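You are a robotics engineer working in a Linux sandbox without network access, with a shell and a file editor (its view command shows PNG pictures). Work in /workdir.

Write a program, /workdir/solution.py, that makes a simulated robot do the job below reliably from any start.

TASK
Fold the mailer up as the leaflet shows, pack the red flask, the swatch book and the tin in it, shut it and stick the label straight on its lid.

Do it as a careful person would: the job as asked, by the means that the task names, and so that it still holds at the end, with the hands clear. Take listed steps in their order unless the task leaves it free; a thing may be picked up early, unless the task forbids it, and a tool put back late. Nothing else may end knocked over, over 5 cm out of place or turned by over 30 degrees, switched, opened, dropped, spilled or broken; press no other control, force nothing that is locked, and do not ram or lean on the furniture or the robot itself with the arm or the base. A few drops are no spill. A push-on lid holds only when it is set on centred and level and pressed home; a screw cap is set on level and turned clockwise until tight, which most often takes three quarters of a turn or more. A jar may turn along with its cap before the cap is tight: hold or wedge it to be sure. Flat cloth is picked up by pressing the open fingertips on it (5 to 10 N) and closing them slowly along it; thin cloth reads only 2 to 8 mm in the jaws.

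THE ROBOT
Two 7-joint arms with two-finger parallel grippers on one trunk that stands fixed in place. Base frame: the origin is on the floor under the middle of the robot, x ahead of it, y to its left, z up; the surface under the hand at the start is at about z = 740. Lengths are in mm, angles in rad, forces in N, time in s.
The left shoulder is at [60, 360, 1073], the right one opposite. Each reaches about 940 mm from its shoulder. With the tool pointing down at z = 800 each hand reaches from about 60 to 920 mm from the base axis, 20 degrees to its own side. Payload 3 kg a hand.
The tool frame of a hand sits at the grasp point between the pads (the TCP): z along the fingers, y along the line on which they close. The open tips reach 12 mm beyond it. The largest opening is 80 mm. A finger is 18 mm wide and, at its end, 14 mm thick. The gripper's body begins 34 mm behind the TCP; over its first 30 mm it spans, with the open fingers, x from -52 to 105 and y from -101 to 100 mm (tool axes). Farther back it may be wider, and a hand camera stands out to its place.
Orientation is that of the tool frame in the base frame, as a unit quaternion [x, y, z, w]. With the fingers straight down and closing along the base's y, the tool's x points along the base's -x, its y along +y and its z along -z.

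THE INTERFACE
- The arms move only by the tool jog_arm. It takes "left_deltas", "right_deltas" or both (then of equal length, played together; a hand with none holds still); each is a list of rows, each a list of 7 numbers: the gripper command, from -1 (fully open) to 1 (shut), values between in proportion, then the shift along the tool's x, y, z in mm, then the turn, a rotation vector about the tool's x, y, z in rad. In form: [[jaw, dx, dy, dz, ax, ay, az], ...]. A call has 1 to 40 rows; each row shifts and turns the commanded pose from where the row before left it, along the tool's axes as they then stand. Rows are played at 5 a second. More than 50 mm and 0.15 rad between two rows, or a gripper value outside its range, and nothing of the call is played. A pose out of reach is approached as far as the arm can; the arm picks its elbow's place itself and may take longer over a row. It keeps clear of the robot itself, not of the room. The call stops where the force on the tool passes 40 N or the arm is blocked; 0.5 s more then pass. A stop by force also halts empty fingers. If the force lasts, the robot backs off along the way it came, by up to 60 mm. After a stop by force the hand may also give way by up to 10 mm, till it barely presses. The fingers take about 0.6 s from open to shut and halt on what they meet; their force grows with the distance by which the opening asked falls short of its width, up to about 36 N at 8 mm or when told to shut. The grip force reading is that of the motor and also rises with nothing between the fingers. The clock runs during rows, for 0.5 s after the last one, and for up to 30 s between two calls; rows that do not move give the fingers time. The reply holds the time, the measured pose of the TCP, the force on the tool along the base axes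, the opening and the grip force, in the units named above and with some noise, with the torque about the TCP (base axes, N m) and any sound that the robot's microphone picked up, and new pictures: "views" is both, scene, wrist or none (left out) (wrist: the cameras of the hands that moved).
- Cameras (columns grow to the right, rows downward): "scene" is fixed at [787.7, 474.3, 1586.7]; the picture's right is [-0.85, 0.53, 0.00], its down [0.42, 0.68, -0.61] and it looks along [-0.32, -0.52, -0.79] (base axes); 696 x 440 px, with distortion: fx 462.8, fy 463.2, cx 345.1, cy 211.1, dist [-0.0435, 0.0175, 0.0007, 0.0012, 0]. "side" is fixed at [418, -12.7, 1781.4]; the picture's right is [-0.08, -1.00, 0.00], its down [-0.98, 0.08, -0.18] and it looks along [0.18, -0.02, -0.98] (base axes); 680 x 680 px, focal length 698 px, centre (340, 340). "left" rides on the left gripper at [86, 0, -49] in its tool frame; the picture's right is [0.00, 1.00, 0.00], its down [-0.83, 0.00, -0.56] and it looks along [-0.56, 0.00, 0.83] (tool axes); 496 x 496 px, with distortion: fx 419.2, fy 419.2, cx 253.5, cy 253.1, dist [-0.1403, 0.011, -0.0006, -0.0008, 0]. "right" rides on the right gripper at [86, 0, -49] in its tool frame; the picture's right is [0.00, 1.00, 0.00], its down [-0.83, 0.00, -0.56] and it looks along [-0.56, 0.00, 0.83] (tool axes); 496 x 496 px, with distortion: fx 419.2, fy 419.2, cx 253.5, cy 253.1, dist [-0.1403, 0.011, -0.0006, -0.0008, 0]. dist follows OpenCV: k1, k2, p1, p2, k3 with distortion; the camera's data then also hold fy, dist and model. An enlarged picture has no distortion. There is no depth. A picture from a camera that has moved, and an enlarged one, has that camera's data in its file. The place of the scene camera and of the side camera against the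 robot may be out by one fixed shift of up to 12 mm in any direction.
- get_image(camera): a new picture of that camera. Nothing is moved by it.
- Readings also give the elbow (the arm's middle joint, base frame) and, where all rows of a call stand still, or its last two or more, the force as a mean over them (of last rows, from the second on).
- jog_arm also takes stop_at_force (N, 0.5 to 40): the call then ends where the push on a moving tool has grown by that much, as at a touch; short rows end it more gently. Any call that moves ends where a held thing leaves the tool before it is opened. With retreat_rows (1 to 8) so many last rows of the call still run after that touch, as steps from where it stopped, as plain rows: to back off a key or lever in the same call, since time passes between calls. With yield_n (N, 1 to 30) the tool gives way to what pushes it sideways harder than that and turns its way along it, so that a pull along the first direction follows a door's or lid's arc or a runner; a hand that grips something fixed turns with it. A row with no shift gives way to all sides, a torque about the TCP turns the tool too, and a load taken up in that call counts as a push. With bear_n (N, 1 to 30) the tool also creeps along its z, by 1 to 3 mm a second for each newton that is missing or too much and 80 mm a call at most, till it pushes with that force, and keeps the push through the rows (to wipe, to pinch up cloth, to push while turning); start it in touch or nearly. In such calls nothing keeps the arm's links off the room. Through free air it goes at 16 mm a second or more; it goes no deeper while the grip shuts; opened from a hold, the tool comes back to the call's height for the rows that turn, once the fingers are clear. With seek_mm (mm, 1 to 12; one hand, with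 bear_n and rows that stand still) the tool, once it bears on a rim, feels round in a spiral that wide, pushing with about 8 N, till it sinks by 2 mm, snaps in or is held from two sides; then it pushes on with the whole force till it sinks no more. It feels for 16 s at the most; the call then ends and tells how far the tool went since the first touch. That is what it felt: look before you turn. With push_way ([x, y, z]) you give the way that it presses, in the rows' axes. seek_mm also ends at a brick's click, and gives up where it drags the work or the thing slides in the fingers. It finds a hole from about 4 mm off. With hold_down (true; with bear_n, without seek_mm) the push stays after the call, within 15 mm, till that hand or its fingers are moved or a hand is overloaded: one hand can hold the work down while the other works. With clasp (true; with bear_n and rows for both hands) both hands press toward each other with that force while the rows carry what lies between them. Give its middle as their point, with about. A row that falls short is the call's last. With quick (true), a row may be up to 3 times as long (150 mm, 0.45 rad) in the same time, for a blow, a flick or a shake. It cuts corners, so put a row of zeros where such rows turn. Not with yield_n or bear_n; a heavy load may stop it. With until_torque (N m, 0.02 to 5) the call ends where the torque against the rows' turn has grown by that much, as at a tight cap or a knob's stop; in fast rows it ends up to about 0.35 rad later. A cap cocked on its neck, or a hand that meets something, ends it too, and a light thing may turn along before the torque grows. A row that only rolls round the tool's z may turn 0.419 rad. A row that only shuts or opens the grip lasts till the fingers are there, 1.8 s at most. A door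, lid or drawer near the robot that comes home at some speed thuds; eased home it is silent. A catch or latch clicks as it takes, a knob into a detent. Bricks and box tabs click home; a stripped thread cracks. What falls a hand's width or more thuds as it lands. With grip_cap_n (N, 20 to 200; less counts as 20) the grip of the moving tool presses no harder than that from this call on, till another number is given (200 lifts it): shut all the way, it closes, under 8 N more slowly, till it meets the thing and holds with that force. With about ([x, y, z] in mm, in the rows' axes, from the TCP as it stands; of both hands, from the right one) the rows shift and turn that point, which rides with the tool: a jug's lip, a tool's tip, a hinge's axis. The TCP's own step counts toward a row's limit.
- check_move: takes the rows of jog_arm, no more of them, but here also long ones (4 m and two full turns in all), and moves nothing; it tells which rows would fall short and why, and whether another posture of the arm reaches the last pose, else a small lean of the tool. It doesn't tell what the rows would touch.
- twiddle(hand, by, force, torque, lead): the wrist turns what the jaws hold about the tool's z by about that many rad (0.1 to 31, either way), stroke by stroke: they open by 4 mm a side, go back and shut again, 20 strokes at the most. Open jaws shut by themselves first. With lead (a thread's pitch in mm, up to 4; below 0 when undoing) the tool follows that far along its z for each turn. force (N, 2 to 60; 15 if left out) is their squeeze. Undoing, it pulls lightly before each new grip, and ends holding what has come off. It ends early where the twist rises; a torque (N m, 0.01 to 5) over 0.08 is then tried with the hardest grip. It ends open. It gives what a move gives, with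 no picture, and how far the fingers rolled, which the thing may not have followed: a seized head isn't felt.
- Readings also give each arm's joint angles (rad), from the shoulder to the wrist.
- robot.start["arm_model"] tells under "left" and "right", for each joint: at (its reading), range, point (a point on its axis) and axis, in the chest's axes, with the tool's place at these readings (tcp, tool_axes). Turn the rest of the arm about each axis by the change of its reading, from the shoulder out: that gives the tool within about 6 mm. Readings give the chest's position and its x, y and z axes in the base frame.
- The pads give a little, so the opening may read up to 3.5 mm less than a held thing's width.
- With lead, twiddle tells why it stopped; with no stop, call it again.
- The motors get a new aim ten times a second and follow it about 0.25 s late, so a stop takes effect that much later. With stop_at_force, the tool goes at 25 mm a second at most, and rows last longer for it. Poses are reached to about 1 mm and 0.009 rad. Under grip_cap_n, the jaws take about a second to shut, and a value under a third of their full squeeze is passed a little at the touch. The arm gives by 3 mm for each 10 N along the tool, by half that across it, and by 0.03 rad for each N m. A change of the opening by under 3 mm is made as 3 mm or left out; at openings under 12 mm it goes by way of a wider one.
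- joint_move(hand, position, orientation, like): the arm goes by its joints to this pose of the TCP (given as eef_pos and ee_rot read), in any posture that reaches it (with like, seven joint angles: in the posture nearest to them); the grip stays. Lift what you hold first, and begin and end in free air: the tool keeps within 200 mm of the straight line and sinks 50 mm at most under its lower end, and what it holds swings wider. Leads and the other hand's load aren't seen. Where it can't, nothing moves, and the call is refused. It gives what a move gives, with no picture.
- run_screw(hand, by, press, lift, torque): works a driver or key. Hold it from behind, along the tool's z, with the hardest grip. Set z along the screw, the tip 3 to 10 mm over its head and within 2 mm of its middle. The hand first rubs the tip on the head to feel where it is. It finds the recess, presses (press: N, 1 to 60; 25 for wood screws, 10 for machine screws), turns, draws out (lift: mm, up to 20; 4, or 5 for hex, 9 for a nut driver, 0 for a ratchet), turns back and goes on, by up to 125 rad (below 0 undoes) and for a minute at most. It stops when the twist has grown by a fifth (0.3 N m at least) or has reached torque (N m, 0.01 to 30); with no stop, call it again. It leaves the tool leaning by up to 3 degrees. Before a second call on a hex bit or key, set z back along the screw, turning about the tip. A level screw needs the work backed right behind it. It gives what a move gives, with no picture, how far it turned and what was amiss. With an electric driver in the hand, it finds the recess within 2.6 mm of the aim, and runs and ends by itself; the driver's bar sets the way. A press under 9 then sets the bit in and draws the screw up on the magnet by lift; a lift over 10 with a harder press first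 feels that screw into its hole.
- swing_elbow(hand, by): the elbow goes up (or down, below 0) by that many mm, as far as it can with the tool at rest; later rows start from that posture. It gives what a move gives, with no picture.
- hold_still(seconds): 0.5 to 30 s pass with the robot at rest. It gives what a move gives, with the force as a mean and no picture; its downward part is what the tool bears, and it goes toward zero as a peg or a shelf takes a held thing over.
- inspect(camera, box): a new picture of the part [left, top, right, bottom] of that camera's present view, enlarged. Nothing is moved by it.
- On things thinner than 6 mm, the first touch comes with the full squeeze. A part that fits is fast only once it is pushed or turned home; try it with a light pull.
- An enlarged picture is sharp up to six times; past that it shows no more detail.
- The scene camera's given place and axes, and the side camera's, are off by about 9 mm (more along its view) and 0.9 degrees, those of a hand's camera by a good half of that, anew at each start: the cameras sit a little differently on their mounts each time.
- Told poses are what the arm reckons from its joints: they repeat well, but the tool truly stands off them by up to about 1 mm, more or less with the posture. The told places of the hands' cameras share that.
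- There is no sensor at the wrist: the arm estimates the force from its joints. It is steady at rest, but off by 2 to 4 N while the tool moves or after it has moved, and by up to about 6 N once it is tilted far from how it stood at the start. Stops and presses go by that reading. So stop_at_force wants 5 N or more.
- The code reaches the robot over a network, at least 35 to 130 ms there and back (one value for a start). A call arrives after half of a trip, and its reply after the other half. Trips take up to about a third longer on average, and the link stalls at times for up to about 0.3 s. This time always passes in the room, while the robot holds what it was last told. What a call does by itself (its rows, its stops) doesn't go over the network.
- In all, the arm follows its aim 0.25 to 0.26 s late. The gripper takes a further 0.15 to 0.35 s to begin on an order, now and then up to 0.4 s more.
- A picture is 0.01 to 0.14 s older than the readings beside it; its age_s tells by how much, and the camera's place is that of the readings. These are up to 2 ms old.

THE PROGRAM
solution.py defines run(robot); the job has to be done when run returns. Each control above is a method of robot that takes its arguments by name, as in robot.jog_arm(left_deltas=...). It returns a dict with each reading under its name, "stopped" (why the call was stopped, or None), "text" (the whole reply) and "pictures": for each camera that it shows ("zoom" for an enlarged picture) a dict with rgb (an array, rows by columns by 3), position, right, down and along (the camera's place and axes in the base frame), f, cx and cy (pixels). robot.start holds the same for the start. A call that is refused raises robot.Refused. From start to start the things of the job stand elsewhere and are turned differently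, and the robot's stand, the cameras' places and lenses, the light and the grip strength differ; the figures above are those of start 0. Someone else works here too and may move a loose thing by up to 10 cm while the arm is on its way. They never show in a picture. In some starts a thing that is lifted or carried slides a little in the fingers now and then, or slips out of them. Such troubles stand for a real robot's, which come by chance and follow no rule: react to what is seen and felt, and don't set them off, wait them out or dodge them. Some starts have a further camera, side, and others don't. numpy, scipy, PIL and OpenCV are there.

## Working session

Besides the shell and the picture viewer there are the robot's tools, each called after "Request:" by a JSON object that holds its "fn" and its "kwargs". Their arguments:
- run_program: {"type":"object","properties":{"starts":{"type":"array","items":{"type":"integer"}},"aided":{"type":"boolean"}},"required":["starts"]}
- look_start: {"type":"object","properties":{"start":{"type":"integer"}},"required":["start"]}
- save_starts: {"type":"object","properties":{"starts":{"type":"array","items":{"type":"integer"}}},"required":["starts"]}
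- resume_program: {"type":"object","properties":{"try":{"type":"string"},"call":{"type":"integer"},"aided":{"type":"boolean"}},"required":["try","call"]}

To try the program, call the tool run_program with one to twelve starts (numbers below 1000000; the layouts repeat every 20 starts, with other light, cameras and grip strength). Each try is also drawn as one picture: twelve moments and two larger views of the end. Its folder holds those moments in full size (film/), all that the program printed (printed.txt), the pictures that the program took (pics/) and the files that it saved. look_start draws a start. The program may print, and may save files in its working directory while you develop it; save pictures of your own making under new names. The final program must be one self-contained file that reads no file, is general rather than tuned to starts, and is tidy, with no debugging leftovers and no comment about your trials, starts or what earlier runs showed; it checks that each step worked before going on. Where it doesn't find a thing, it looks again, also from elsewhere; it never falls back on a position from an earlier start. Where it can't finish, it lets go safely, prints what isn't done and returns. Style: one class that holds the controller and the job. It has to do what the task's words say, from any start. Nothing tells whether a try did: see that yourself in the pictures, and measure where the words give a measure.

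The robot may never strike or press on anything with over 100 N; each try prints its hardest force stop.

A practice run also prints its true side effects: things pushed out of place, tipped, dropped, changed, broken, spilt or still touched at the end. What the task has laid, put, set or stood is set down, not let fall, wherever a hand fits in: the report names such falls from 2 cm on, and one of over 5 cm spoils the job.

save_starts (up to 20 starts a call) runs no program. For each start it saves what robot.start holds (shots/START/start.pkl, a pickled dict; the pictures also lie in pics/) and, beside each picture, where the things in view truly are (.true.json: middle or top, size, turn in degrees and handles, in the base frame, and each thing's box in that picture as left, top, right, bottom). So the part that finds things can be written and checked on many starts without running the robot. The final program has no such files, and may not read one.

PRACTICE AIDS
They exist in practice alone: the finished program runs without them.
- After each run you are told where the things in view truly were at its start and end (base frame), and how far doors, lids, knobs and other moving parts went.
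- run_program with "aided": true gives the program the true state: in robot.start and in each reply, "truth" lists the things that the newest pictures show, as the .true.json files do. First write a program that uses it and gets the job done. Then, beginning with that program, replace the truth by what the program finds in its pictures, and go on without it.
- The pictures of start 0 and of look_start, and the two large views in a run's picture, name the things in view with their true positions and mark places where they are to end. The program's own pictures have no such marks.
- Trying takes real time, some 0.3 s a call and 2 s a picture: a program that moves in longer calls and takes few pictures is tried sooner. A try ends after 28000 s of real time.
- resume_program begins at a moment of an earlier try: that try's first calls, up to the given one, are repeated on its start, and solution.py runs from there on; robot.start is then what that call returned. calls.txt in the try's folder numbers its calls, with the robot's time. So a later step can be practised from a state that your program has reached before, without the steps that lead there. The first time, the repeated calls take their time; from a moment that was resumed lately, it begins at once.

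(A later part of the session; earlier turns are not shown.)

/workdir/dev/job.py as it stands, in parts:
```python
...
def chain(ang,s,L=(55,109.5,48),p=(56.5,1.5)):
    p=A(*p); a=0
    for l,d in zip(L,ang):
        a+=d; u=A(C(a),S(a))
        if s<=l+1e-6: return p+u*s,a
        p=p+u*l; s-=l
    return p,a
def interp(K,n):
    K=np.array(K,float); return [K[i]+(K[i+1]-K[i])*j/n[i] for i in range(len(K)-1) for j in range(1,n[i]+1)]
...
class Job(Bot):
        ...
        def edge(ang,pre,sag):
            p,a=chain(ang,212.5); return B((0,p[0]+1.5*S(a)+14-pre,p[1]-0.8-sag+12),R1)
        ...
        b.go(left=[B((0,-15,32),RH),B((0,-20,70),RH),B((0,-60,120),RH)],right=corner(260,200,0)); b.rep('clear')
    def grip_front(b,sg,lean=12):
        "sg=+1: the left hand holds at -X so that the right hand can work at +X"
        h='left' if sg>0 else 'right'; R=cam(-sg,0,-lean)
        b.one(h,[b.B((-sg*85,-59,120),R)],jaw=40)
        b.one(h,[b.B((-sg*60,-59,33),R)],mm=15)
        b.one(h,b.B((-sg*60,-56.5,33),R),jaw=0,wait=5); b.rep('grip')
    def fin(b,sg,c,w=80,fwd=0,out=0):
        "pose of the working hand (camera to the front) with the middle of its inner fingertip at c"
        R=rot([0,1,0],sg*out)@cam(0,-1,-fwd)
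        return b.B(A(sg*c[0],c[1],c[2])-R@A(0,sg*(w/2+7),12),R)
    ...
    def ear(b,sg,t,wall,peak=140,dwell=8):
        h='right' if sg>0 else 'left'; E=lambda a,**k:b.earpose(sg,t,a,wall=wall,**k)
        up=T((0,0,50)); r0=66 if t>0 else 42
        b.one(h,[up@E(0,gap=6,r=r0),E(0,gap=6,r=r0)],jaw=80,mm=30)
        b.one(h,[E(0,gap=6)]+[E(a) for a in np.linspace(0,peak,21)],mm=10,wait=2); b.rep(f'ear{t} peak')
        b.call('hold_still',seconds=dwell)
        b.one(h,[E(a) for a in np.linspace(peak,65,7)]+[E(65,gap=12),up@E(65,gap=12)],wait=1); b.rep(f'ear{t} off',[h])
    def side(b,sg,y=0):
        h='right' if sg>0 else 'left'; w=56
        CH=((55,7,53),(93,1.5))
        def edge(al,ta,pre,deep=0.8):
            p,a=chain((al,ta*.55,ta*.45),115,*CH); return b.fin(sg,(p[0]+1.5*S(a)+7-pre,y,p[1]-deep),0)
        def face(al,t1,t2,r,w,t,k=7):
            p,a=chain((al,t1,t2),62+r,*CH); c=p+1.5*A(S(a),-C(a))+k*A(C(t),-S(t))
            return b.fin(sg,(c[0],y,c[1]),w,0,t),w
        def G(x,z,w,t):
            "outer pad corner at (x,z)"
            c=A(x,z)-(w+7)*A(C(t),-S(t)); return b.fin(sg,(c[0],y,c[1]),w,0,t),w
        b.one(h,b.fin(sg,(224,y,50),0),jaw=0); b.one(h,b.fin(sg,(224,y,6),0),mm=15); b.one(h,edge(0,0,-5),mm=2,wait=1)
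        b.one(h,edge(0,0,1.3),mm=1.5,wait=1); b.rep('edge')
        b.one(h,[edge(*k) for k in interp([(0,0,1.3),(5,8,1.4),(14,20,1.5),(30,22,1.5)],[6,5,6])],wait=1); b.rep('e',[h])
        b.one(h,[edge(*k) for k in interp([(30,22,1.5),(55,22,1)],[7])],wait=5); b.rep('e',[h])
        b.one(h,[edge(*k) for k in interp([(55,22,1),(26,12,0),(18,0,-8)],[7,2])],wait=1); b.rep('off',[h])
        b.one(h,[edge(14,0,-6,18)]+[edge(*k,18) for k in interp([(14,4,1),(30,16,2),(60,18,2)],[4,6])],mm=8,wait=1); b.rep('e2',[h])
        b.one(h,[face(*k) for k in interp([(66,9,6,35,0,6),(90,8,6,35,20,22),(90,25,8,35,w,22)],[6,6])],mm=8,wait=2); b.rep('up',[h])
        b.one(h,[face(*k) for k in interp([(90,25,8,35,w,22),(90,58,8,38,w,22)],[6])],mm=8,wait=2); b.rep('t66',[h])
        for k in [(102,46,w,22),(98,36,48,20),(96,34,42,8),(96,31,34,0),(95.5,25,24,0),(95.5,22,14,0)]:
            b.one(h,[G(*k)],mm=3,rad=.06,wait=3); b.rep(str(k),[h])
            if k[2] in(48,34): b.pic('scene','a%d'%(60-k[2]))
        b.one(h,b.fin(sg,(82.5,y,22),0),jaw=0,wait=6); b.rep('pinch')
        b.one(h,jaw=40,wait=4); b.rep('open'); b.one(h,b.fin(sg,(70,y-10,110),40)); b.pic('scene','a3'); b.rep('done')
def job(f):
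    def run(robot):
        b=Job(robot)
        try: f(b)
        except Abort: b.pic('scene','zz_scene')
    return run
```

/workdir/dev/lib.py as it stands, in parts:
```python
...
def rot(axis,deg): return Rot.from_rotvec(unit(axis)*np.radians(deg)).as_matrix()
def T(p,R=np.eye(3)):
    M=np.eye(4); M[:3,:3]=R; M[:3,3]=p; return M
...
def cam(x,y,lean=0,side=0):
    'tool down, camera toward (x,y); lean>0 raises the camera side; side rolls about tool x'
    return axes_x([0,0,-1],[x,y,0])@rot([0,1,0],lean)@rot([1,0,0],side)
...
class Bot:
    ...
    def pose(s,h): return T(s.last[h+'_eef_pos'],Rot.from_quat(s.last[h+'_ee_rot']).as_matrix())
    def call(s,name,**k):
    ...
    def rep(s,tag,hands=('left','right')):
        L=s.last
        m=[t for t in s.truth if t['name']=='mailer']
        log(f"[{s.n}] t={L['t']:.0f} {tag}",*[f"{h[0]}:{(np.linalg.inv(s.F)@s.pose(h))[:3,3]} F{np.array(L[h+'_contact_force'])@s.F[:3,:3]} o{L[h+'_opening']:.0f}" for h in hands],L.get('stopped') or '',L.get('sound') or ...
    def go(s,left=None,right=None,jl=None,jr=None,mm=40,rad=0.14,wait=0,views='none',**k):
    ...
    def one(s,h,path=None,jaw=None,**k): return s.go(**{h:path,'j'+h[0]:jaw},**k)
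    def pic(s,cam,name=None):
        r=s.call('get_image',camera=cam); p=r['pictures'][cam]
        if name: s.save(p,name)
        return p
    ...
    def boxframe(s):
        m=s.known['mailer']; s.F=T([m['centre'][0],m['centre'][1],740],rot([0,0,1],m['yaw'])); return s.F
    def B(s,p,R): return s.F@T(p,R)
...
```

Request:
{"fn": "run_program", "kwargs": {"starts": [18,38], "aided": true}}

```text
start 18: the program ran to its end; ended at 111 s after 35 calls; force stops 0; side effects: proof box front is still touched; picture: runs/034_start18/film.png
truly, at the start (base frame, mm): mailer middle [542.0, 18.0, 742.0], turned -149.0 degrees; red flask middle [513.0, 276.0, 749.0], turned 25.0 degrees; mailer inside top [544.0, 15.0, 743.0], turned -149.0 degrees; swatch book middle [590.0, 340.0, 748.0], turned 2.0 degrees; tin middle [415.0, 385.0, 749.0], turned -53.0 degrees; label middle [451.0, -357.0, 815.0], turned -65.0 degrees; mailer tuck flap middle [667.0, -192.0, 741.0], turned to 0.0 degrees (shut 90.0, open 0.0); mailer lid middle [627.0, -125.0, 742.0], turned to 0.0 degrees (shut 90.0, open 0.0); mailer left lid wing middle [715.0, -74.0, 742.0], turned to 0.0 degrees (shut 90.0, open 0.0); mailer right lid wing middle [540.0, -178.0, 742.0], turned to -0.0 degrees (shut 90.0, open 0.0); mailer back wall middle [585.0, -54.0, 742.0], turned to -0.1 degrees (shut 90.0, open 0.0); mailer left front ear middle [598.0, 148.0, 742.0], turned to -0.0 degrees (shut 90.0, open 0.0); label feeder middle [491.0, -338.0, 777.0], turned -65.0 degrees; mailer left back ear middle [683.0, 6.0, 742.0], turned to -0.0 degrees (shut 90.0, open 0.0); mailer right back ear middle [486.0, -112.0, 742.0], turned to -0.0 degrees (shut 90.0, open 0.0); mailer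 leaflet middle [882.0, 18.0, 873.0], turned -90.0 degrees
truly, at the end (base frame, mm): mailer middle [540.0, 71.0, 742.0], turned -90.0 degrees; red flask middle [469.0, 297.0, 749.0], turned -9.0 degrees; mailer inside top [544.0, 71.0, 743.0], turned -90.0 degrees; swatch book middle [590.0, 340.0, 748.0], turned 2.0 degrees; tin middle [415.0, 385.0, 749.0], turned -53.0 degrees; label middle [451.0, -357.0, 815.0], turned -65.0 degrees; mailer left front ear middle [483.0, 186.0, 768.0], turned to -0.9 degrees (shut 90.0, open 0.0); mailer front wall middle [483.0, 71.0, 769.0], turned to 90.0 degrees (shut 90.0, open 0.0); mailer left outer wall middle [539.0, 192.0, 742.0], turned to 0.3 degrees (shut 90.0, open 0.0); mailer left wall top middle [539.0, 223.0, 742.0], turned to 0.0 degrees (shut 90.0, open 0.0); mailer back wall middle [601.0, 71.0, 769.0], turned to 79.5 degrees (shut 90.0, open 0.0); mailer left back ear middle [606.0, 186.0, 766.0], turned to -11.3 degrees (shut 90.0, open 0.0); mailer left inner wall middle [539.0, 253.0, 742.0], turned to 0.0 degrees (shut 90.0, open 0.0); mailer left lid wing middle [628.0, 173.0, 847.0], turned to -0.0 degrees (shut 90.0, open 0.0); mailer lid middle [628.0, 71.0, 846.0], turned to -12.2 degrees (shut 90.0, open 0.0); mailer right front ear middle [483.0, -44.0, 768.0], turned to -0.9 degrees (shut 90.0, open 0.0)
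truly, parts that move: mailer tuck flap turns from 90 (shut) to 0 (open) degrees: 0 at the start, -1.2 to 5.7 on the way, -1.2 at the end; mailer lid turns from 90 (shut) to 0 (open) degrees: 0 at the start, -35 to 42.8 on the way, -12.2 at the end; mailer left lid wing turns from 90 (shut) to 0 (open) degrees: 0 at the start, 0 to 0 on the way, -0 at the end; mailer right lid wing turns from 90 (shut) to 0 (open) degrees: -0 at the start, -0 to -0 on the way, 0 at the end; mailer back wall turns from 90 (shut) to 0 (open) degrees: -0.1 at the start, -0.1 to 145.4 on the way, 79.5 at the end; mailer left front ear turns from 90 (shut) to 0 (open) degrees: -0 at the start, -5 to -0 on the way, -0.9 at the end; mailer left back ear turns from 90 (shut) to 0 (open) degrees: -0 at the start, -25.4 to -0 on the way, -11.3 at the end; mailer right back ear turns from 90 (shut) to 0 (open) degrees: -0 at the start, -25.4 to 0.1 on the way, -11.3 at the end

start 38: the program ran to its end; ended at 75 s after 23 calls; force stops 0; side effects: proof box is still touched; proof box back is still touched; proof box lid is still touched; picture: runs/034_start38/film.png
truly, at the start (base frame, mm): mailer middle [542.0, 18.0, 742.0], turned -149.0 degrees; red flask middle [513.0, 276.0, 749.0], turned 25.0 degrees; mailer inside top [544.0, 15.0, 743.0], turned -149.0 degrees; swatch book middle [590.0, 340.0, 748.0], turned 2.0 degrees; tin middle [415.0, 385.0, 749.0], turned -53.0 degrees; label middle [451.0, -357.0, 815.0], turned -65.0 degrees; mailer lid middle [627.0, -125.0, 742.0], turned to 0.0 degrees (shut 90.0, open 0.0); mailer tuck flap middle [667.0, -192.0, 741.0], turned to 0.0 degrees (shut 90.0, open 0.0); mailer left lid wing middle [715.0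, -73.0, 742.0], turned to 0.0 degrees (shut 90.0, open 0.0); mailer back wall middle [585.0, -54.0, 742.0], turned to -0.1 degrees (shut 90.0, open 0.0); mailer right lid wing middle [540.0, -178.0, 742.0], turned to -0.0 degrees (shut 90.0, open 0.0); mailer left back ear middle [683.0, 6.0, 742.0], turned to -0.0 degrees (shut 90.0, open 0.0); mailer leaflet middle [882.0, 19.0, 873.0], turned -90.0 degrees; mailer right back ear middle [486.0, -112.0, 742.0], turned to -0.0 degrees (shut 90.0, open 0.0); mailer left outer wall middle [645.0, 80.0, 742.0], turned to 0.0 degrees (shut 90.0, open 0.0); label feeder middle [491.0, -338.0, 777.0], turned -65.0 degrees
truly, at the end (base frame, mm): mailer middle [544.0, 16.0, 741.0], turned -149.0 degrees; red flask middle [513.0, 276.0, 749.0], turned 25.0 degrees; mailer inside top [546.0, 13.0, 743.0], turned -149.0 degrees; swatch book middle [590.0, 340.0, 748.0], turned 2.0 degrees; tin middle [415.0, 385.0, 749.0], turned -53.0 degrees; label middle [451.0, -357.0, 815.0], turned -65.0 degrees; mailer back wall middle [561.0, -12.0, 757.0], turned to 146.7 degrees (shut 90.0, open 0.0); mailer front wall middle [511.0, 73.0, 767.0], turned to 70.0 degrees (shut 90.0, open 0.0); mailer lid middle [540.0, 23.0, 824.0], turned to -37.5 degrees (shut 90.0, open 0.0); mailer left back ear middle [661.0, 39.0, 765.0], turned to -27.2 degrees (shut 90.0, open 0.0); mailer right back ear middle [469.0, -76.0, 765.0], turned to -27.2 degrees (shut 90.0, open 0.0); mailer left front ear middle [609.0, 132.0, 766.0], turned to -0.9 degrees (shut 90.0, open 0.0); mailer left lid wing middle [628.0, 76.0, 825.0], turned to 0.0 degrees (shut 90.0, open 0.0); mailer right lid wing middle [453.0, -29.0, 825.0], turned to 0.0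 degrees (shut 90.0, open 0.0); mailer right front ear middle [412.0, 14.0, 766.0], turned to -0.9 degrees (shut 90.0, open 0.0); mailer left outer wall middle [648.0, 79.0, 742.0], turned to 0.1 degrees (shut 90.0, open 0.0)
truly, parts that move: mailer lid turns from 90 (shut) to 0 (open) degrees: 0 at the start, -37.5 to 38.8 on the way, -37.5 at the end; mailer tuck flap turns from 90 (shut) to 0 (open) degrees: 0 at the start, 0 to 5.5 on the way, 1.4 at the end; mailer left lid wing turns from 90 (shut) to 0 (open) degrees: 0 at the start, 0 to 0 on the way, 0 at the end; mailer back wall turns from 90 (shut) to 0 (open) degrees: -0.1 at the start, -0.1 to 146.7 on the way, 146.7 at the end; mailer right lid wing turns from 90 (shut) to 0 (open) degrees: -0 at the start, -0 to -0 on the way, 0 at the end; mailer left back ear turns from 90 (shut) to 0 (open) degrees: -0 at the start, -27.2 to -0 on the way, -27.2 at the end; mailer right back ear turns from 90 (shut) to 0 (open) degrees: -0 at the start, -27.2 to 0.1 on the way, -27.2 at the end; mailer left outer wall turns from 90 (shut) to 0 (open) degrees: 0 at the start, 0 to 1 on the way, 0.1 at the end
```

```bash
cd /workdir && for d in $(ls -d runs/* | tail -2); do echo $d; cut -c1-230 $d/log.txt; done
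```

```text
runs/034_start18
[3] t=8 hold l:[  28.3 -169.8   12.3] F[0.4 0.2 0.4] o80 r:[27.3 45.7 17.6] F[ 4.8 -0.3 18.3] o80   |  ([542.0, 18.0, 741.0], -149.0, 0)
[5] t=15 50 l:[  27.5 -144.6   53.8] F[-1.1 -7.8 -1. ] o79   | fw=45 low=1 row=1 ([545.0, 15.0, 742.0], -149.0, 1)
[6] t=18 off l:[  28.4 -169.8   28.9] F[0.8 0.7 0.5] o80   | fw=19 row=1 ([545.0, 16.0, 741.0], -149.0, 0)
[7] t=22 90 l:[  27.8 -110.8   54.2] F[ 0.4 -4.   1.8] o79   | fw=87 ([545.0, 16.0, 741.0], -149.0, 0)
[8] t=25 140 l:[ 27.6 -78.2  41.2] F[ 1.6 -4.7  6.8] o79 r:[25.5 48.7 17.5] F[ 1.6  4.  18.3] o80   | fw=137 lfe=-4 rfe=-4 ([545.0, 16.0, 741.0], -149.0, 0)
[10] t=36 off l:[  28.3 -164.1   88.3] F[ 0.2  0.7 -2. ] o80   | fw=81 rfe=-1 ([545.0, 17.0, 741.0], -149.0, 0)
[15] t=48 hold l:[ -0.5 -35.4  17.7] F[ 2.5 -2.7 20.5] o80 r:[  0.2 287.1  12.3] F[-0.1  0.5  2.6] o0   | fw=70 lfe=-1 rfe=-1 ([544.0, 17.0, 741.0], -149.0, 0)
[17] t=55 P1 r:[  0.2 234.1 134.2] F[1.1 5.4 2.3] o0   | bw=6 fw=70 lfe=-1 l=38 rfe=-1 tf=6 ([544.0, 17.0, 741.0], -149.0, 0)
[18] t=57 P1 off r:[  0.1 293.7  54.5] F[0.3 0.3 1.3] o0   | fw=70 lfe=-1 l=15 rfe=-1 tf=1 ([544.0, 17.0, 741.0], -149.0, 0)
[19] t=64 P15 r:[  0.3  18.7 187.7] F[-0.3  0.9  1.7] o0   | bw=75 fw=70 lfe=-1 l=43 rfe=-1 tf=4 ([544.0, 17.0, 741.0], -149.0, 0)
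[20] t=67 P15 off r:[ -0.5 250.1  36.2] F[-0.2  1.8  0.1] o0   | bw=32 fw=70 lfe=-1 l=20 rfe=-1 tf=1 ([545.0, 17.0, 741.0], -149.0, 0)
[21] t=71 P2 r:[ 0.2 80.5 53.5] F[0.  4.1 0.9] o0   | bw=80 fw=70 lfe=-1 l=21 rfe=-1 ([545.0, 17.0, 741.0], -149.0, 0)
[22] t=75 P3 l:[ -1.1 -35.6  17.7] F[ 1.6 -4.  20.3] o80 r:[-0.4 33.1 38.1] F[ 7.  14.4 15.9] o0   | bw=143 fw=70 lbe=-18 lfe=-1 l=-31 rbe=-18 rfe=-1 ([545.0, 17.0, 741.0], -149.0, 0)
[24] t=88 dwell l:[ -1.6 -36.   17.7] F[ 1.5 -5.5 21.3] o80 r:[-0.9 31.8 36.9] F[ 3.7 11.6 12.7] o0   | bw=145 fw=70 lbe=-25 lfe=-1 l=-35 rbe=-25 rfe=-1 ([545.0, 18.0, 741.0], -149.0, 0)
[25] t=92 off l:[ -1.6 -35.8  17.7] F[ 1.3 -5.1 21.1] o80 r:[  0.3 230.9  67.7] F[ 0.1 -0.3  0.4] o0   | bw=84 fw=70 lbe=-11 l=-12 rbe=-11 ([545.0, 18.0, 741.0], -149.0, 0)
[27] t=95 clear l:[  0.1 -59.8 117.8] F[ 1.1  0.4 -0.9] o80 r:[ -0.6 266.4 211.4] F[ 0.9 -1.1 -0.4] o0   | bw=84 fw=70 l=-12 tf=-1 ([545.0, 18.0, 741.0], -149.0, 0)
[32] t=106 grip l:[-60.3 -56.1  32.2] F[ 0.9 -0.8  2.6] o3 r:[253.  334.6 259.1] F[ 1.1 -0.2  0.1] o0   | bw=80 fw=90 lbe=-11 l=-12 ([545.0, 18.0, 742.0], -149.0, 0)
[35] t=111 B l:[-60.1 -56.   32. ] F[-2.3 -3.5 13.9] o3 r:[469.2 -40.1 259.4] F[ 1.  -0.3 -1.6] o0   | bw=80 fw=90 lbe=-11 l=-12 ([540.0, 71.0, 742.0], -90.0, 0)
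runs/034_start38
[3] t=8 hold l:[  27.6 -169.3   12.4] F[-0.8 -0.9  1.5] o80 r:[27.4 46.  17.7] F[ 3.3 -2.8 17.7] o80   |  ([542.0, 18.0, 741.0], -149.0, 0)
[5] t=15 50 l:[  27.4 -145.    54.4] F[-3.6 -8.8  0. ] o79   | bw=1 fw=43 low=1 row=1 ([545.0, 15.0, 743.0], -149.0, 1)
[6] t=17 off l:[  28.  -169.3   29.3] F[-1.4  0.5  0.8] o80   | fw=18 row=1 ([545.0, 16.0, 741.0], -149.0, 0)
[7] t=22 90 l:[  27.7 -110.1   54.4] F[-2.4 -4.3  3.7] o80   | fw=88 row=1 ([546.0, 16.0, 741.0], -149.0, 0)
[8] t=25 140 l:[ 27.6 -77.9  41.4] F[-0.  -4.9  8.1] o80 r:[25.8 49.7 17.8] F[ 1.5  4.4 16.6] o80   | fw=137 lfe=-4 rfe=-4 ([546.0, 16.0, 741.0], -149.0, 0)
[10] t=36 off l:[  28.3 -163.9   89.1] F[-1.5 -0.8 -0.3] o80   | fw=81 ([545.0, 16.0, 741.0], -149.0, 0)
[15] t=48 hold l:[ -0.6 -35.3  17.6] F[-0.2 -4.3 20.5] o80 r:[  0.2 287.6  12.3] F[-0.4 -1.1  0.8] o0   | fw=70 ([544.0, 16.0, 741.0], -149.0, 0)
[17] t=54 P1 r:[  0.4 234.2 134.7] F[0.1 3.7 3.3] o0   | bw=7 fw=70 l=38 tf=6 ([544.0, 16.0, 741.0], -149.0, 0)
[18] t=56 P1 off r:[  0.3 294.4  55. ] F[ 0.7 -2.7  0.4] o0   | fw=70 l=14 tf=1 ([544.0, 16.0, 741.0], -149.0, 0)
[19] t=64 P15 r:[  0.6  19.6 188.1] F[-0.6 -0.4  1.2] o0   | bw=78 fw=70 l=39 tf=3 ([544.0, 16.0, 741.0], -149.0, 0)
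[20] t=67 P15 off r:[ -0.1 251.1  37.3] F[ 0.6 -2.1  0.1] o0   | bw=34 fw=70 l=18 tf=1 ([544.0, 16.0, 741.0], -149.0, 0)
[21] t=70 P2 r:[ 0.7 81.  53.6] F[-0.6  2.7  0.5] o0   | bw=80 fw=70 l=22 ([544.0, 16.0, 741.0], -149.0, 0)
  ?? off right 11.6 ["right joints allow a turn about the tool's z of: [4.363, -2.443]"]
[22] t=75 ABORT l:[ -0.8 -35.2  17.6] F[-0.9 -4.6 20.1] o80 r:[-0.3 32.  36.3] F[ 8.9 10.9 21.6] o0   | bw=146 fw=70 lbe=-26 l=-37 rbe=-26 ([544.0, 16.0, 741.0], -149.0, 0)
```

```bash
cd /workdir && cat > solution.py <<'E'
import sys,os; sys.path.insert(0,'/workdir/dev')
from job import *
@job
def run(b):
    b.boxframe(); b.jaw['left']=1
    b.go(left=T((0,0,-3))@b.cmd['left'],mm=1)
    b.go(right=b.fin(1,(150,-100,150)))
    b.ear(1,-1,90); b.ear(1,1,80)
    b.boxframe(); b.pic('scene','a0')
    b.side(1)
E
```

```text
(no output)
```

Request:
{"fn": "resume_program", "kwargs": {"try": "034_start18", "call": 35, "aided": true}}

```text
start 18: the program ran to its end; ended at 198 s after 33 calls; force stops 0; side effects: proof box front is still touched; picture: runs/035_start18/film.png
truly, at the start (base frame, mm): mailer middle [542.0, 18.0, 742.0], turned -149.0 degrees; red flask middle [513.0, 276.0, 749.0], turned 25.0 degrees; mailer inside top [544.0, 15.0, 743.0], turned -149.0 degrees; swatch book middle [590.0, 340.0, 748.0], turned 2.0 degrees; tin middle [415.0, 385.0, 749.0], turned -53.0 degrees; label middle [451.0, -357.0, 815.0], turned -65.0 degrees; mailer tuck flap middle [667.0, -192.0, 741.0], turned to 0.0 degrees (shut 90.0, open 0.0); mailer lid middle [627.0, -125.0, 742.0], turned to 0.0 degrees (shut 90.0, open 0.0); mailer left lid wing middle [715.0, -74.0, 742.0], turned to 0.0 degrees (shut 90.0, open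 0.0); mailer right lid wing middle [540.0, -178.0, 742.0], turned to -0.0 degrees (shut 90.0, open 0.0); mailer back wall middle [585.0, -54.0, 742.0], turned to -0.1 degrees (shut 90.0, open 0.0); mailer left front ear middle [598.0, 148.0, 742.0], turned to -0.0 degrees (shut 90.0, open 0.0); label feeder middle [491.0, -338.0, 777.0], turned -65.0 degrees; mailer left back ear middle [683.0, 6.0, 742.0], turned to -0.0 degrees (shut 90.0, open 0.0); mailer right back ear middle [486.0, -112.0, 742.0], turned to -0.0 degrees (shut 90.0, open 0.0); mailer leaflet middle [882.0, 18.0, 873.0], turned -90.0 degrees
truly, at the end (base frame, mm): mailer middle [541.0, 71.0, 742.0], turned -90.0 degrees; red flask middle [468.0, 297.0, 749.0], turned -9.0 degrees; mailer inside top [545.0, 71.0, 743.0], turned -90.0 degrees; swatch book middle [590.0, 340.0, 748.0], turned 2.0 degrees; tin middle [415.0, 385.0, 749.0], turned -53.0 degrees; label middle [451.0, -357.0, 815.0], turned -65.0 degrees; mailer left front ear middle [483.0, 186.0, 768.0], turned to -0.9 degrees (shut 90.0, open 0.0); mailer front wall middle [485.0, 71.0, 769.0], turned to 89.4 degrees (shut 90.0, open 0.0); mailer left outer wall middle [540.0, 192.0, 742.0], turned to 0.3 degrees (shut 90.0, open 0.0); mailer right lid wing middle [623.0, -30.0, 849.0], turned to -0.7 degrees (shut 90.0, open 0.0); mailer right front ear middle [510.0, -23.0, 768.0], turned to 80.3 degrees (shut 90.0, open 0.0); mailer right back ear middle [577.0, -24.0, 770.0], turned to 76.4 degrees (shut 90.0, open 0.0); mailer left wall top middle [540.0, 223.0, 742.0], turned to 0.0 degrees (shut 90.0, open 0.0); mailer right outer wall middle [542.0, -50.0, 742.0], turned to 1.4 degrees (shut 90.0, open 0.0); mailer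 back wall middle [601.0, 72.0, 769.0], turned to 83.7 degrees (shut 90.0, open 0.0); mailer left back ear middle [605.0, 186.0, 767.0], turned to -11.2 degrees (shut 90.0, open 0.0)
truly, parts that move: mailer tuck flap turns from 90 (shut) to 0 (open) degrees: 0 at the start, -1.2 to 5.7 on the way, -1.2 at the end; mailer lid turns from 90 (shut) to 0 (open) degrees: 0 at the start, -35 to 42.8 on the way, -12.2 at the end; mailer left lid wing turns from 90 (shut) to 0 (open) degrees: 0 at the start, 0 to 0 on the way, -0 at the end; mailer right lid wing turns from 90 (shut) to 0 (open) degrees: -0 at the start, -0.8 to -0 on the way, -0.7 at the end; mailer back wall turns from 90 (shut) to 0 (open) degrees: -0.1 at the start, -0.1 to 145.4 on the way, 83.7 at the end; mailer left front ear turns from 90 (shut) to 0 (open) degrees: -0 at the start, -5 to -0 on the way, -0.9 at the end; mailer left back ear turns from 90 (shut) to 0 (open) degrees: -0 at the start, -25.4 to -0 on the way, -11.2 at the end; mailer right back ear turns from 90 (shut) to 0 (open) degrees: -0 at the start, -25.4 to 139.3 on the way, 76.4 at the end
```

```bash
cd /workdir && dev/L 250
```

```text
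/workdir/runs/035_start18
[4] t=123 ear-1 peak l:[-58.6 -55.4  31.5] F[-2.1 -3.8 21.1] o3 r:[118.6 -19.1  42.6] F[ 1.6  0.8 -0.7] o80   | fw=90 rbe=-11 rfe=136 ([541.0, 71.0, 742.0], -89.0, 0)
[6] t=134 ear-1 off r:[178.6 -33.1  92.3] F[ 0.1 -1.9 -0.5] o80   | bw=80 fw=90 lbe=-11 rfe=80 ([541.0, 71.0, 742.0], -90.0, 0)
[8] t=142 ear1 peak l:[-58.7 -55.3  30.6] F[-0.6 -2.1 16.8] o3 r:[119.2  23.1  41.8] F[ 2.1 -1.4  1.2] o80   | fw=90 rbe=139 rfe=80 ([541.0, 71.0, 742.0], -90.0, 0)
[10] t=153 ear1 off r:[183.5  38.5  90.1] F[ 0.3 -2.1  0.4] o80   | fw=90 rbe=80 rfe=80 ([541.0, 71.0, 742.0], -90.0, 0)
[15] t=160 edge l:[-58.8 -56.3  30. ] F[-0.3 -0.4 14.2] o3 r:[221.3   1.6  13.8] F[ 4.5 -0.9 -0.1] o0   | bw=79 fw=90 rbe=80 rfe=80 ([541.0, 71.0, 742.0], -90.0, 0)
[16] t=164 e r:[191.8   1.3  87.6] F[ 1.8 -1.5 -1.3] o0   | fw=90 rbe=80 rfe=80 row=1 rwt=-1 ([541.0, 71.0, 742.0], -90.0, 0)
[17] t=167 e r:[153.3   1.2 117.7] F[ 1.7 -1.5 -0.1] o0   | fw=90 rbe=80 rfe=80 row=1 rwt=-1 ([541.0, 71.0, 742.0], -90.0, 0)
[18] t=169 off r:[224.2   1.1  49.1] F[ 0.3 -1.2  0. ] o0   | bw=79 fw=90 lbe=-11 rfe=80 row=1 rwt=-1 ([541.0, 71.0, 742.0], -90.0, 0)
[19] t=175 e2 r:[147.3   1.5 103.4] F[ 0.1 -1.  -0.5] o0   | fw=90 rbe=80 rfe=80 row=1 rwt=-1 ([541.0, 71.0, 742.0], -90.0, 0)
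[20] t=179 up r:[115.4   1.8  90.2] F[-0.9  0.  -0.1] o56   | fw=90 rbe=80 rfe=80 row=1 rwt=-1 ([541.0, 71.0, 742.0], -90.0, 0)
[21] t=181 t66 r:[96.6  1.6 74.7] F[-0.5  0.2  0.9] o56   | fw=90 rbe=80 rfe=80 row=1 rwt=-1 ([541.0, 71.0, 742.0], -90.0, 0)
[22] t=183 (102, 46, 56, 22) r:[80.2  1.7 69.9] F[ 1.8  0.3 -0.4] o56   | bw=79 fw=90 rbe=80 rfe=80 row=1 rwt=-1 ([541.0, 71.0, 742.0], -90.0, 0)
[23] t=186 (98, 36, 48, 20) r:[79.2  2.8 59.5] F[1.1 0.2 4.3] o48   | bw=79 fw=90 rbe=80 rfe=81 row=1 rwt=-1 ([541.0, 71.0, 742.0], -90.0, 0)
[25] t=188 (96, 34, 42, 8) r:[76.6  2.  51.4] F[-0.4 -0.5  0.9] o42   | bw=79 fw=90 rbe=79 rfe=86 row=1 rwt=-1 ([541.0, 71.0, 742.0], -90.0, 0)
[26] t=190 (96, 31, 34, 0) r:[78.6  1.7 46. ] F[ 0.9  0.2 -0.2] o34   | bw=79 fw=90 rbe=78 rfe=85 row=1 rwt=-1 ([541.0, 71.0, 742.0], -90.0, 0)
[28] t=191 (95.5, 25, 24, 0) r:[82.8  1.3 39.8] F[ 1.3 -2.8  1.6] o24   | bw=82 fw=90 rbe=75 rfe=86 row=1 rwt=-1 ([541.0, 71.0, 741.0], -90.0, 0)
[29] t=193 (95.5, 22, 14, 0) r:[88.1  1.8 36.3] F[-0.8 -1.4  2.1] o14   | bw=85 fw=89 rbe=74 rfe=85 row=1 rwt=-1 ([542.0, 72.0, 741.0], -89.0, 0)
[30] t=195 pinch l:[-58.9 -55.8  29.2] F[ 0.2  0.7 12. ] o3 r:[89.1  1.7 36.6] F[-0.4 -2.3  1. ] o2   | bw=85 fw=89 rbe=79 rfe=90 row=1 rwt=-1 ([542.0, 72.0, 741.0], -89.0, 0)
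[31] t=197 open l:[-58.9 -56.   29.2] F[-0.7  0.1 13.6] o3 r:[89.2  1.7 36.2] F[-0.1 -1.4  1. ] o41   | bw=84 fw=90 rbe=76 rfe=80 row=1 rwt=-1 ([542.0, 72.0, 742.0], -89.0, 0)
[33] t=198 done l:[-58.9 -56.1  29.2] F[-1.3  1.3 10.6] o3 r:[ 97.5  -8.1 123.9] F[-0.  -0.9 -0.3] o41   | bw=84 fw=89 lbe=-11 rbe=76 rfe=80 row=1 ([541.0, 71.0, 742.0], -90.0, 0)
```

```bash
cd /workdir && python - <<'E'
s=open('dev/job.py').read()
s=s.replace("def edge(al,ta,pre,deep=0.8):","def edge(al,ta,pre,deep=2.0):")
s=s.replace("b.one(h,b.fin(sg,(224,y,6),0),mm=15); b.one(h,edge(0,0,-5),mm=2,wait=1)","b.one(h,b.fin(sg,(224,y,6),0),mm=15,wait=1); b.cmd[h]=b.pose(h); b.one(h,edge(0,0,-5),mm=2,wait=1)")
open('dev/job.py','w').write(s)
E
cat > solution.py <<'E'
import sys,os; sys.path.insert(0,'/workdir/dev')
from job import *
@job
def run(b):
    b.boxframe(); b.jaw['left']=1
    b.side(1)
E
```

```text
(no output)
```

Request:
{"fn": "resume_program", "kwargs": {"try": "035_start18", "call": 46, "aided": true}}

```text
start 18: the program ran to its end; ended at 199 s after 22 calls; force stops 0; side effects: proof box front is still touched; picture: runs/036_start18/film.png
truly, at the start (base frame, mm): mailer middle [542.0, 18.0, 742.0], turned -149.0 degrees; red flask middle [513.0, 276.0, 749.0], turned 25.0 degrees; mailer inside top [544.0, 15.0, 743.0], turned -149.0 degrees; swatch book middle [590.0, 340.0, 748.0], turned 2.0 degrees; tin middle [415.0, 385.0, 749.0], turned -53.0 degrees; label middle [451.0, -357.0, 815.0], turned -65.0 degrees; mailer tuck flap middle [667.0, -192.0, 741.0], turned to 0.0 degrees (shut 90.0, open 0.0); mailer lid middle [627.0, -125.0, 742.0], turned to 0.0 degrees (shut 90.0, open 0.0); mailer left lid wing middle [715.0, -74.0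, 742.0], turned to 0.0 degrees (shut 90.0, open 0.0); mailer right lid wing middle [540.0, -178.0, 742.0], turned to -0.0 degrees (shut 90.0, open 0.0); mailer back wall middle [585.0, -54.0, 742.0], turned to -0.1 degrees (shut 90.0, open 0.0); mailer left front ear middle [598.0, 148.0, 742.0], turned to -0.0 degrees (shut 90.0, open 0.0); label feeder middle [491.0, -338.0, 777.0], turned -65.0 degrees; mailer left back ear middle [683.0, 6.0, 742.0], turned to -0.0 degrees (shut 90.0, open 0.0); mailer right back ear middle [486.0, -112.0, 742.0], turned to -0.0 degrees (shut 90.0, open 0.0); mailer leaflet middle [882.0, 18.0, 873.0], turned -90.0 degrees
truly, at the end (base frame, mm): mailer middle [541.0, 71.0, 742.0], turned -90.0 degrees; mailer inside top [545.0, 71.0, 743.0], turned -90.0 degrees; swatch book middle [590.0, 340.0, 748.0], turned 2.0 degrees; tin middle [415.0, 385.0, 749.0], turned -53.0 degrees; label middle [451.0, -357.0, 815.0], turned -65.0 degrees; mailer left front ear middle [484.0, 186.0, 768.0], turned to -0.9 degrees (shut 90.0, open 0.0); mailer right inner wall middle [542.0, -34.0, 805.0], turned to 60.9 degrees (shut 90.0, open 0.0); mailer front wall middle [484.0, 71.0, 769.0], turned to 89.5 degrees (shut 90.0, open 0.0); mailer right wall top middle [542.0, -57.0, 788.0], turned to 37.9 degrees (shut 90.0, open 0.0); mailer left outer wall middle [541.0, 192.0, 742.0], turned to 0.3 degrees (shut 90.0, open 0.0); mailer right lid wing middle [625.0, -30.0, 849.0], turned to -0.7 degrees (shut 90.0, open 0.0); mailer right front ear middle [510.0, -21.0, 768.0], turned to 86.2 degrees (shut 90.0, open 0.0); mailer right outer wall middle [542.0, -40.0, 763.0], turned to 50.8 degrees (shut 90.0, open 0.0); mailer right back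 ear middle [577.0, -23.0, 771.0], turned to 80.4 degrees (shut 90.0, open 0.0); mailer back wall middle [601.0, 71.0, 769.0], turned to 82.3 degrees (shut 90.0, open 0.0); mailer left back ear middle [605.0, 186.0, 767.0], turned to -11.2 degrees (shut 90.0, open 0.0)
truly, parts that move: mailer tuck flap turns from 90 (shut) to 0 (open) degrees: 0 at the start, 0 to 0 on the way, 0 at the end; mailer lid turns from 90 (shut) to 0 (open) degrees: 0 at the start, -12.2 to 0 on the way, -12.1 at the end; mailer left lid wing turns from 90 (shut) to 0 (open) degrees: 0 at the start, 0 to 0 on the way, -0 at the end; mailer right lid wing turns from 90 (shut) to 0 (open) degrees: -0 at the start, -0.8 to -0 on the way, -0.7 at the end; mailer back wall turns from 90 (shut) to 0 (open) degrees: -0.1 at the start, -0.1 to 85.4 on the way, 82.3 at the end; mailer left front ear turns from 90 (shut) to 0 (open) degrees: -0 at the start, -0.9 to -0 on the way, -0.9 at the end; mailer left back ear turns from 90 (shut) to 0 (open) degrees: -0 at the start, -11.3 to -0 on the way, -11.2 at the end; mailer right back ear turns from 90 (shut) to 0 (open) degrees: -0 at the start, -11.3 to 139.3 on the way, 80.4 at the end
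```

```bash
cd /workdir && dev/L 250
```

```text
/workdir/runs/036_start18
[4] t=160 edge l:[-58.7 -56.1  29.9] F[-0.5 -0.9 14.3] o3 r:[221.3  -0.7  12.1] F[ 5.4 -5.   4.7] o0   | bw=79 fw=90 rbe=80 rfe=80 ([541.0, 71.0, 742.0], -90.0, 0)
[5] t=164 e r:[191.8  -0.4  85.3] F[ 3.4 -0.2 -1.6] o0   | bw=79 fw=89 rbe=80 rfe=81 riw=13 row=28 rwt=14 ([541.0, 71.0, 741.0], -90.0, 0)
[6] t=167 e r:[153.   -0.7 114.6] F[ 3.  -0.9  2.1] o0   | bw=79 fw=90 rbe=80 rfe=87 riw=11 row=55 rwt=12 ([541.0, 71.0, 742.0], -90.0, 0)
[7] t=169 off r:[224.1  -0.2  46.4] F[-0.4 -1.3  0.3] o0   | bw=79 fw=90 rbe=80 rfe=82 riw=1 row=25 rwt=1 ([541.0, 71.0, 742.0], -90.0, 0)
[8] t=175 e2 r:[146.5  -0.5 102.1] F[ 1.5 -1.   2.1] o0   | bw=78 fw=90 rbe=81 rfe=87 riw=9 row=61 rwt=10 ([541.0, 71.0, 741.0], -90.0, 0)
[9] t=179 up r:[114.8  -0.1  89.1] F[ 0.3 -0.   2.2] o56   | bw=78 fw=90 rbe=91 rfe=90 riw=13 row=90 rwt=20 ([541.0, 72.0, 741.0], -90.0, 0)
[10] t=181 t66 r:[96.  -0.8 72.6] F[ 2.3 -0.1  1.2] o55   | bw=78 fw=90 l=-12 rbe=94 rfe=90 riw=13 row=90 rwt=54 ([541.0, 72.0, 742.0], -90.0, 0)
[11] t=183 (102, 46, 56, 22) r:[80.1 -0.8 68.3] F[ 2.7 -0.4  1.5] o55   | bw=78 fw=90 l=-12 rbe=98 rfe=90 riw=12 row=90 rwt=67 ([541.0, 72.0, 741.0], -90.0, 0)
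[12] t=185 (98, 36, 48, 20) r:[78.2 -0.8 56.9] F[ 1.1 -1.3  3.7] o48   | bw=79 fw=90 l=-12 rbe=94 rfe=89 riw=29 row=88 rwt=72 ([541.0, 72.0, 741.0], -90.0, 0)
[14] t=188 (96, 34, 42, 8) r:[76.1 -0.8 49.4] F[-0.  -0.6  3.2] o42   | bw=80 fw=90 l=-12 rbe=94 rfe=90 riw=53 row=89 rwt=69 ([541.0, 72.0, 741.0], -90.0, 0)
[15] t=190 (96, 31, 34, 0) r:[78.2 -0.7 43.8] F[ 0.7 -2.1  2.7] o34   | bw=80 fw=90 l=-12 rbe=91 rfe=89 riw=72 row=89 rwt=67 ([541.0, 72.0, 741.0], -90.0, 0)
[17] t=192 (95.5, 25, 24, 0) r:[82.9 -1.1 37.7] F[-0.1 -1.4  4.6] o24   | bw=81 fw=90 rbe=90 rfe=90 riw=90 row=89 rwt=66 ([541.0, 72.0, 741.0], -90.0, 0)
[18] t=193 (95.5, 22, 14, 0) r:[87.6 -0.6 35.9] F[-0.5 -1.2  5. ] o14   | bw=81 fw=90 rbe=90 rfe=90 riw=105 row=90 rwt=66 ([541.0, 72.0, 741.0], -90.0, 0)
[19] t=195 pinch l:[-59.3 -56.1  29.6] F[-0.3 -0.2 14.2] o3 r:[89.6 -0.3 34.8] F[0.3 0.1 2.4] o9   | bw=82 fw=90 rbe=90 rfe=90 riw=113 row=90 rwt=67 ([541.0, 72.0, 741.0], -89.0, 0)
[20] t=197 open l:[-59.3 -56.1  29.6] F[-0.8 -0.5 14.3] o3 r:[88.5 -0.7 34. ] F[-0.1 -1.5  0.2] o40   | bw=82 fw=90 rbe=89 rfe=89 riw=95 row=88 rwt=60 ([541.0, 72.0, 742.0], -89.0, 0)
[22] t=198 done l:[-59.1 -56.2  29.5] F[-0.7  0.2 12.6] o3 r:[ 97.1 -11.2 122.1] F[ 1.9 -1.3 -0.5] o40   | bw=82 fw=90 lbe=-11 rbe=80 rfe=86 riw=61 row=51 rwt=38 ([541.0, 71.0, 742.0], -90.0, 0)
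```

```bash
cd /workdir && cat runs/036_start18/calls.txt | tail -8 | cut -c1-150; cat > solution.py <<'E'
import sys,os; sys.path.insert(0,'/workdir/dev')
from job import *
@job
def run(b):
    b.boxframe(); b.jaw['left']=1; h='right'; sg=1; y=0
    b.rep('start')
    b.one(h,b.fin(sg,(82.5,y,22),0),jaw=0,wait=6); b.rep('pinch')
    for z in (20,18,16,14,12,10,8,6):
        b.one(h,b.fin(sg,(82.5,y,z),0),mm=1,wait=2); b.rep(f'z{z}')
    b.one(h,jaw=40,wait=4); b.rep('open'); b.one(h,b.fin(sg,(70,y,110),40)); b.pic('scene','a3'); b.rep('done')
E
```

```text
61 189.8 s jog_arm
62 189.9 s get_image
63 191.7 s jog_arm
64 193.3 s jog_arm
65 195.3 s jog_arm
66 197.3 s jog_arm
67 198.5 s jog_arm
68 198.6 s get_image
```

Request:
{"fn": "resume_program", "kwargs": {"try": "036_start18", "call": 64, "aided": true}}

```text
start 18: the program ran to its end; ended at 204 s after 8 calls; force stops 0; side effects: proof box front is still touched; proof box right side is still touched; proof box right inner is still touched; picture: runs/037_start18/film.png
truly, at the start (base frame, mm): mailer middle [542.0, 18.0, 742.0], turned -149.0 degrees; red flask middle [513.0, 276.0, 749.0], turned 25.0 degrees; mailer inside top [544.0, 15.0, 743.0], turned -149.0 degrees; swatch book middle [590.0, 340.0, 748.0], turned 2.0 degrees; tin middle [415.0, 385.0, 749.0], turned -53.0 degrees; label middle [451.0, -357.0, 815.0], turned -65.0 degrees; mailer tuck flap middle [667.0, -192.0, 741.0], turned to 0.0 degrees (shut 90.0, open 0.0); mailer lid middle [627.0, -125.0, 742.0], turned to 0.0 degrees (shut 90.0, open 0.0); mailer left lid wing middle [715.0, -74.0, 742.0], turned to 0.0 degrees (shut 90.0, open 0.0); mailer right lid wing middle [540.0, -178.0, 742.0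], turned to -0.0 degrees (shut 90.0, open 0.0); mailer back wall middle [585.0, -54.0, 742.0], turned to -0.1 degrees (shut 90.0, open 0.0); mailer left front ear middle [598.0, 148.0, 742.0], turned to -0.0 degrees (shut 90.0, open 0.0); label feeder middle [491.0, -338.0, 777.0], turned -65.0 degrees; mailer left back ear middle [683.0, 6.0, 742.0], turned to -0.0 degrees (shut 90.0, open 0.0); mailer right back ear middle [486.0, -112.0, 742.0], turned to -0.0 degrees (shut 90.0, open 0.0); mailer leaflet middle [882.0, 18.0, 873.0], turned -90.0 degrees
truly, at the end (base frame, mm): mailer middle [542.0, 72.0, 741.0], turned -89.0 degrees; mailer inside top [546.0, 72.0, 743.0], turned -89.0 degrees; swatch book middle [590.0, 340.0, 748.0], turned 2.0 degrees; tin middle [415.0, 385.0, 749.0], turned -53.0 degrees; label middle [451.0, -357.0, 815.0], turned -65.0 degrees; mailer right inner wall middle [543.0, -15.0, 772.0], turned to 113.0 degrees (shut 90.0, open 0.0); mailer right outer wall middle [543.0, -21.0, 769.0], turned to 90.4 degrees (shut 90.0, open 0.0); mailer right wall top middle [543.0, -18.0, 798.0], turned to 66.8 degrees (shut 90.0, open 0.0); mailer right front ear middle [511.0, -18.0, 768.0], turned to 90.0 degrees (shut 90.0, open 0.0); mailer right back ear middle [578.0, -18.0, 771.0], turned to 90.0 degrees (shut 90.0, open 0.0); mailer left front ear middle [483.0, 186.0, 768.0], turned to -0.9 degrees (shut 90.0, open 0.0); mailer front wall middle [485.0, 71.0, 769.0], turned to 89.4 degrees (shut 90.0, open 0.0); mailer left outer wall middle [540.0, 193.0, 742.0], turned to 0.3 degrees (shut 90.0, open 0.0); mailer back wall middle [602.0, 72.0, 769.0], turned to 82.4 degrees (shut 90.0, open 0.0); mailer right lid wing middle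 [626.0, -29.0, 849.0], turned to -0.7 degrees (shut 90.0, open 0.0); mailer left inner wall middle [540.0, 254.0, 742.0], turned to 0.0 degrees (shut 90.0, open 0.0)
truly, parts that move: mailer tuck flap turns from 90 (shut) to 0 (open) degrees: 0 at the start, 0 to 0 on the way, 0 at the end; mailer lid turns from 90 (shut) to 0 (open) degrees: 0 at the start, -12.1 to 0 on the way, -12.1 at the end; mailer left lid wing turns from 90 (shut) to 0 (open) degrees: 0 at the start, 0 to 0 on the way, -0 at the end; mailer right lid wing turns from 90 (shut) to 0 (open) degrees: -0 at the start, -0.8 to -0 on the way, -0.7 at the end; mailer back wall turns from 90 (shut) to 0 (open) degrees: -0.1 at the start, -0.1 to 82.4 on the way, 82.4 at the end; mailer left front ear turns from 90 (shut) to 0 (open) degrees: -0 at the start, -0.9 to -0 on the way, -0.9 at the end; mailer left back ear turns from 90 (shut) to 0 (open) degrees: -0 at the start, -0 to -0 on the way, -0 at the end; mailer right back ear turns from 90 (shut) to 0 (open) degrees: -0 at the start, -0 to 97.6 on the way, 90 at the end
```

```bash
cd /workdir && dev/L 250
```

```text
/workdir/runs/037_start18
[0] t=193 start l:[-58.  -56.   29.5] F[-0.7 -0.5 14. ] o3 r:[88.5 -0.7 35.8] F[-0.5 -1.2  5. ] o14   | bw=81 fw=90 rbe=90 rfe=90 riw=105 row=90 rwt=66 ([541.0, 72.0, 741.0], -90.0, 0)
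[1] t=195 pinch l:[-58.  -55.9  29.5] F[-0.8 -0.2 14. ] o3 r:[90.4 -0.5 33.5] F[ 2.5 -3.9  6.8] o9   | bw=82 fw=90 rbe=90 rfe=90 riw=113 row=90 rwt=67 ([541.0, 72.0, 741.0], -90.0, 0)
[2] t=197 z20 l:[-58.  -55.9  29.5] F[-0.7  0.3 13.4] o3 r:[90.3 -0.5 33.5] F[ 3.3 -4.6 10.5] o9   | bw=82 fw=90 rbe=90 rfe=90 riw=114 row=90 rwt=66 ([541.0, 72.0, 741.0], -90.0, 0)
[3] t=198 z18 l:[-58.  -55.9  29.5] F[-1.   0.  14.3] o3 r:[90.2 -0.4 33.5] F[ 3.5 -4.5 11.7] o9   | bw=82 fw=90 rbe=90 rfe=90 riw=114 row=90 rwt=66 ([542.0, 72.0, 741.0], -90.0, 0)
[4] t=200 z16 l:[-58.1 -55.9  29.5] F[-0.7  1.  12.9] o3 r:[90.2 -0.3 33.4] F[ 5.8 -8.  19.5] o9   | bw=82 fw=89 rbe=90 rfe=90 riw=114 row=90 rwt=66 ([542.0, 72.0, 741.0], -89.0, 0)
[5] t=201 z14 l:[-58.1 -55.9  29.4] F[-0.9  0.6 13.3] o3 r:[90.2 -0.3 33.4] F[ 4.1 -6.7 20.9] o9   | bw=82 fw=89 rbe=90 rfe=90 riw=114 row=90 rwt=66 ([542.0, 72.0, 741.0], -89.0, 0)
[6] t=202 z12 l:[-58.1 -55.9  29.4] F[-0.9  1.  13.1] o3 r:[90.1 -0.2 33.3] F[ 5.6 -8.9 26.2] o9   | bw=82 fw=89 rbe=90 rfe=90 riw=113 row=90 rwt=66 ([542.0, 72.0, 741.0], -89.0, 0)
  ?? off right 11.2 ["right joints allow a turn about the tool's z of: [2.094, -4.887]"]
[7] t=204 ABORT l:[-58.1 -55.9  29.4] F[-0.9  1.3 12.7] o3 r:[90.  -0.1 33.2] F[  6.9 -10.4  30.4] o9   | bw=82 fw=89 rbe=90 rfe=90 riw=113 row=90 rwt=67 ([542.0, 72.0, 741.0], -89.0, 0)
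```

```bash
cd /workdir
python - <<'E'
s=open('dev/job.py').read()
s=s.replace("    def grip_front(b","""    def tuckpose(b,bw,l,tf=0,s=24,x=0):
        p,a=chain((bw,l,tf),164.5+s); return b.B((x,p[0],p[1]),rot([1,0,0],a-90)@cam(1,0))
    def relid(b,peak=25):
        P=b.tuckpose
        b.go(right=[T((0,0,60))@P(83,-5,0,80),P(83,-12,0,70)],jr=60); b.go(right=P(83,-12),mm=20); b.go(jr=0,wait=5); b.rep('grip')
        b.go(right=[P(*k) for k in interp([(83,-12,0),(103,0,8)],[6])],wait=2); b.rep('taut')
        b.go(right=[P(*k) for k in interp([(103,0,8),(84,peak,4)],[6])],wait=2); b.rep('bent')
        b.call('hold_still',seconds=5); b.rep('dwell')
        b.go(right=[P(*k) for k in interp([(84,peak,4),(86,8,0)],[4])],wait=1)
        b.go(jr=60,wait=4); b.rep('open')
        b.go(right=P(88,3,0,100)); b.rep('up')
    def grip_front(b""")
open('dev/job.py','w').write(s)
E
cat > solution.py <<'E'
import sys,os; sys.path.insert(0,'/workdir/dev')
from job import *
@job
def run(b):
    b.boxframe(); B=b.B; RH=cam(0,-1,-24)
    b.go(left=T((0,0,-6))@b.cmd['left'],mm=2)
    b.go(right=B((0,240,200),cam(0,1)))
    b.relid()
    b.go(left=B((0,-36,30),RH),mm=10)
    b.go(left=[B((0,-15,32),RH),B((0,-20,70),RH),B((0,-60,120),RH)]); b.rep('clear')
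    b.go(right=T((500,-400,1050),cam(-1,0)))
    b.boxframe(); b.grip_front(1)
    FB=T((540,70,740),rot([0,0,1],-90)); G=np.linalg.inv(b.F)@b.cmd['left']
    up=T((0,0,3))
    b.go(left=[up@b.cmd['left'],up@FB@G],mm=15,rad=.08); b.F=FB
    b.go(left=T((0,0,-3))@FB@G,mm=2,wait=2); b.pic('scene','a4'); b.rep('B')
    b.go(right=b.fin(1,(150,-100,150)))
    b.ear(1,-1,90); b.ear(1,1,87)
    b.boxframe(); b.pic('scene','a0')
    b.side(1,-10)
E
```

```text
(no output)
```

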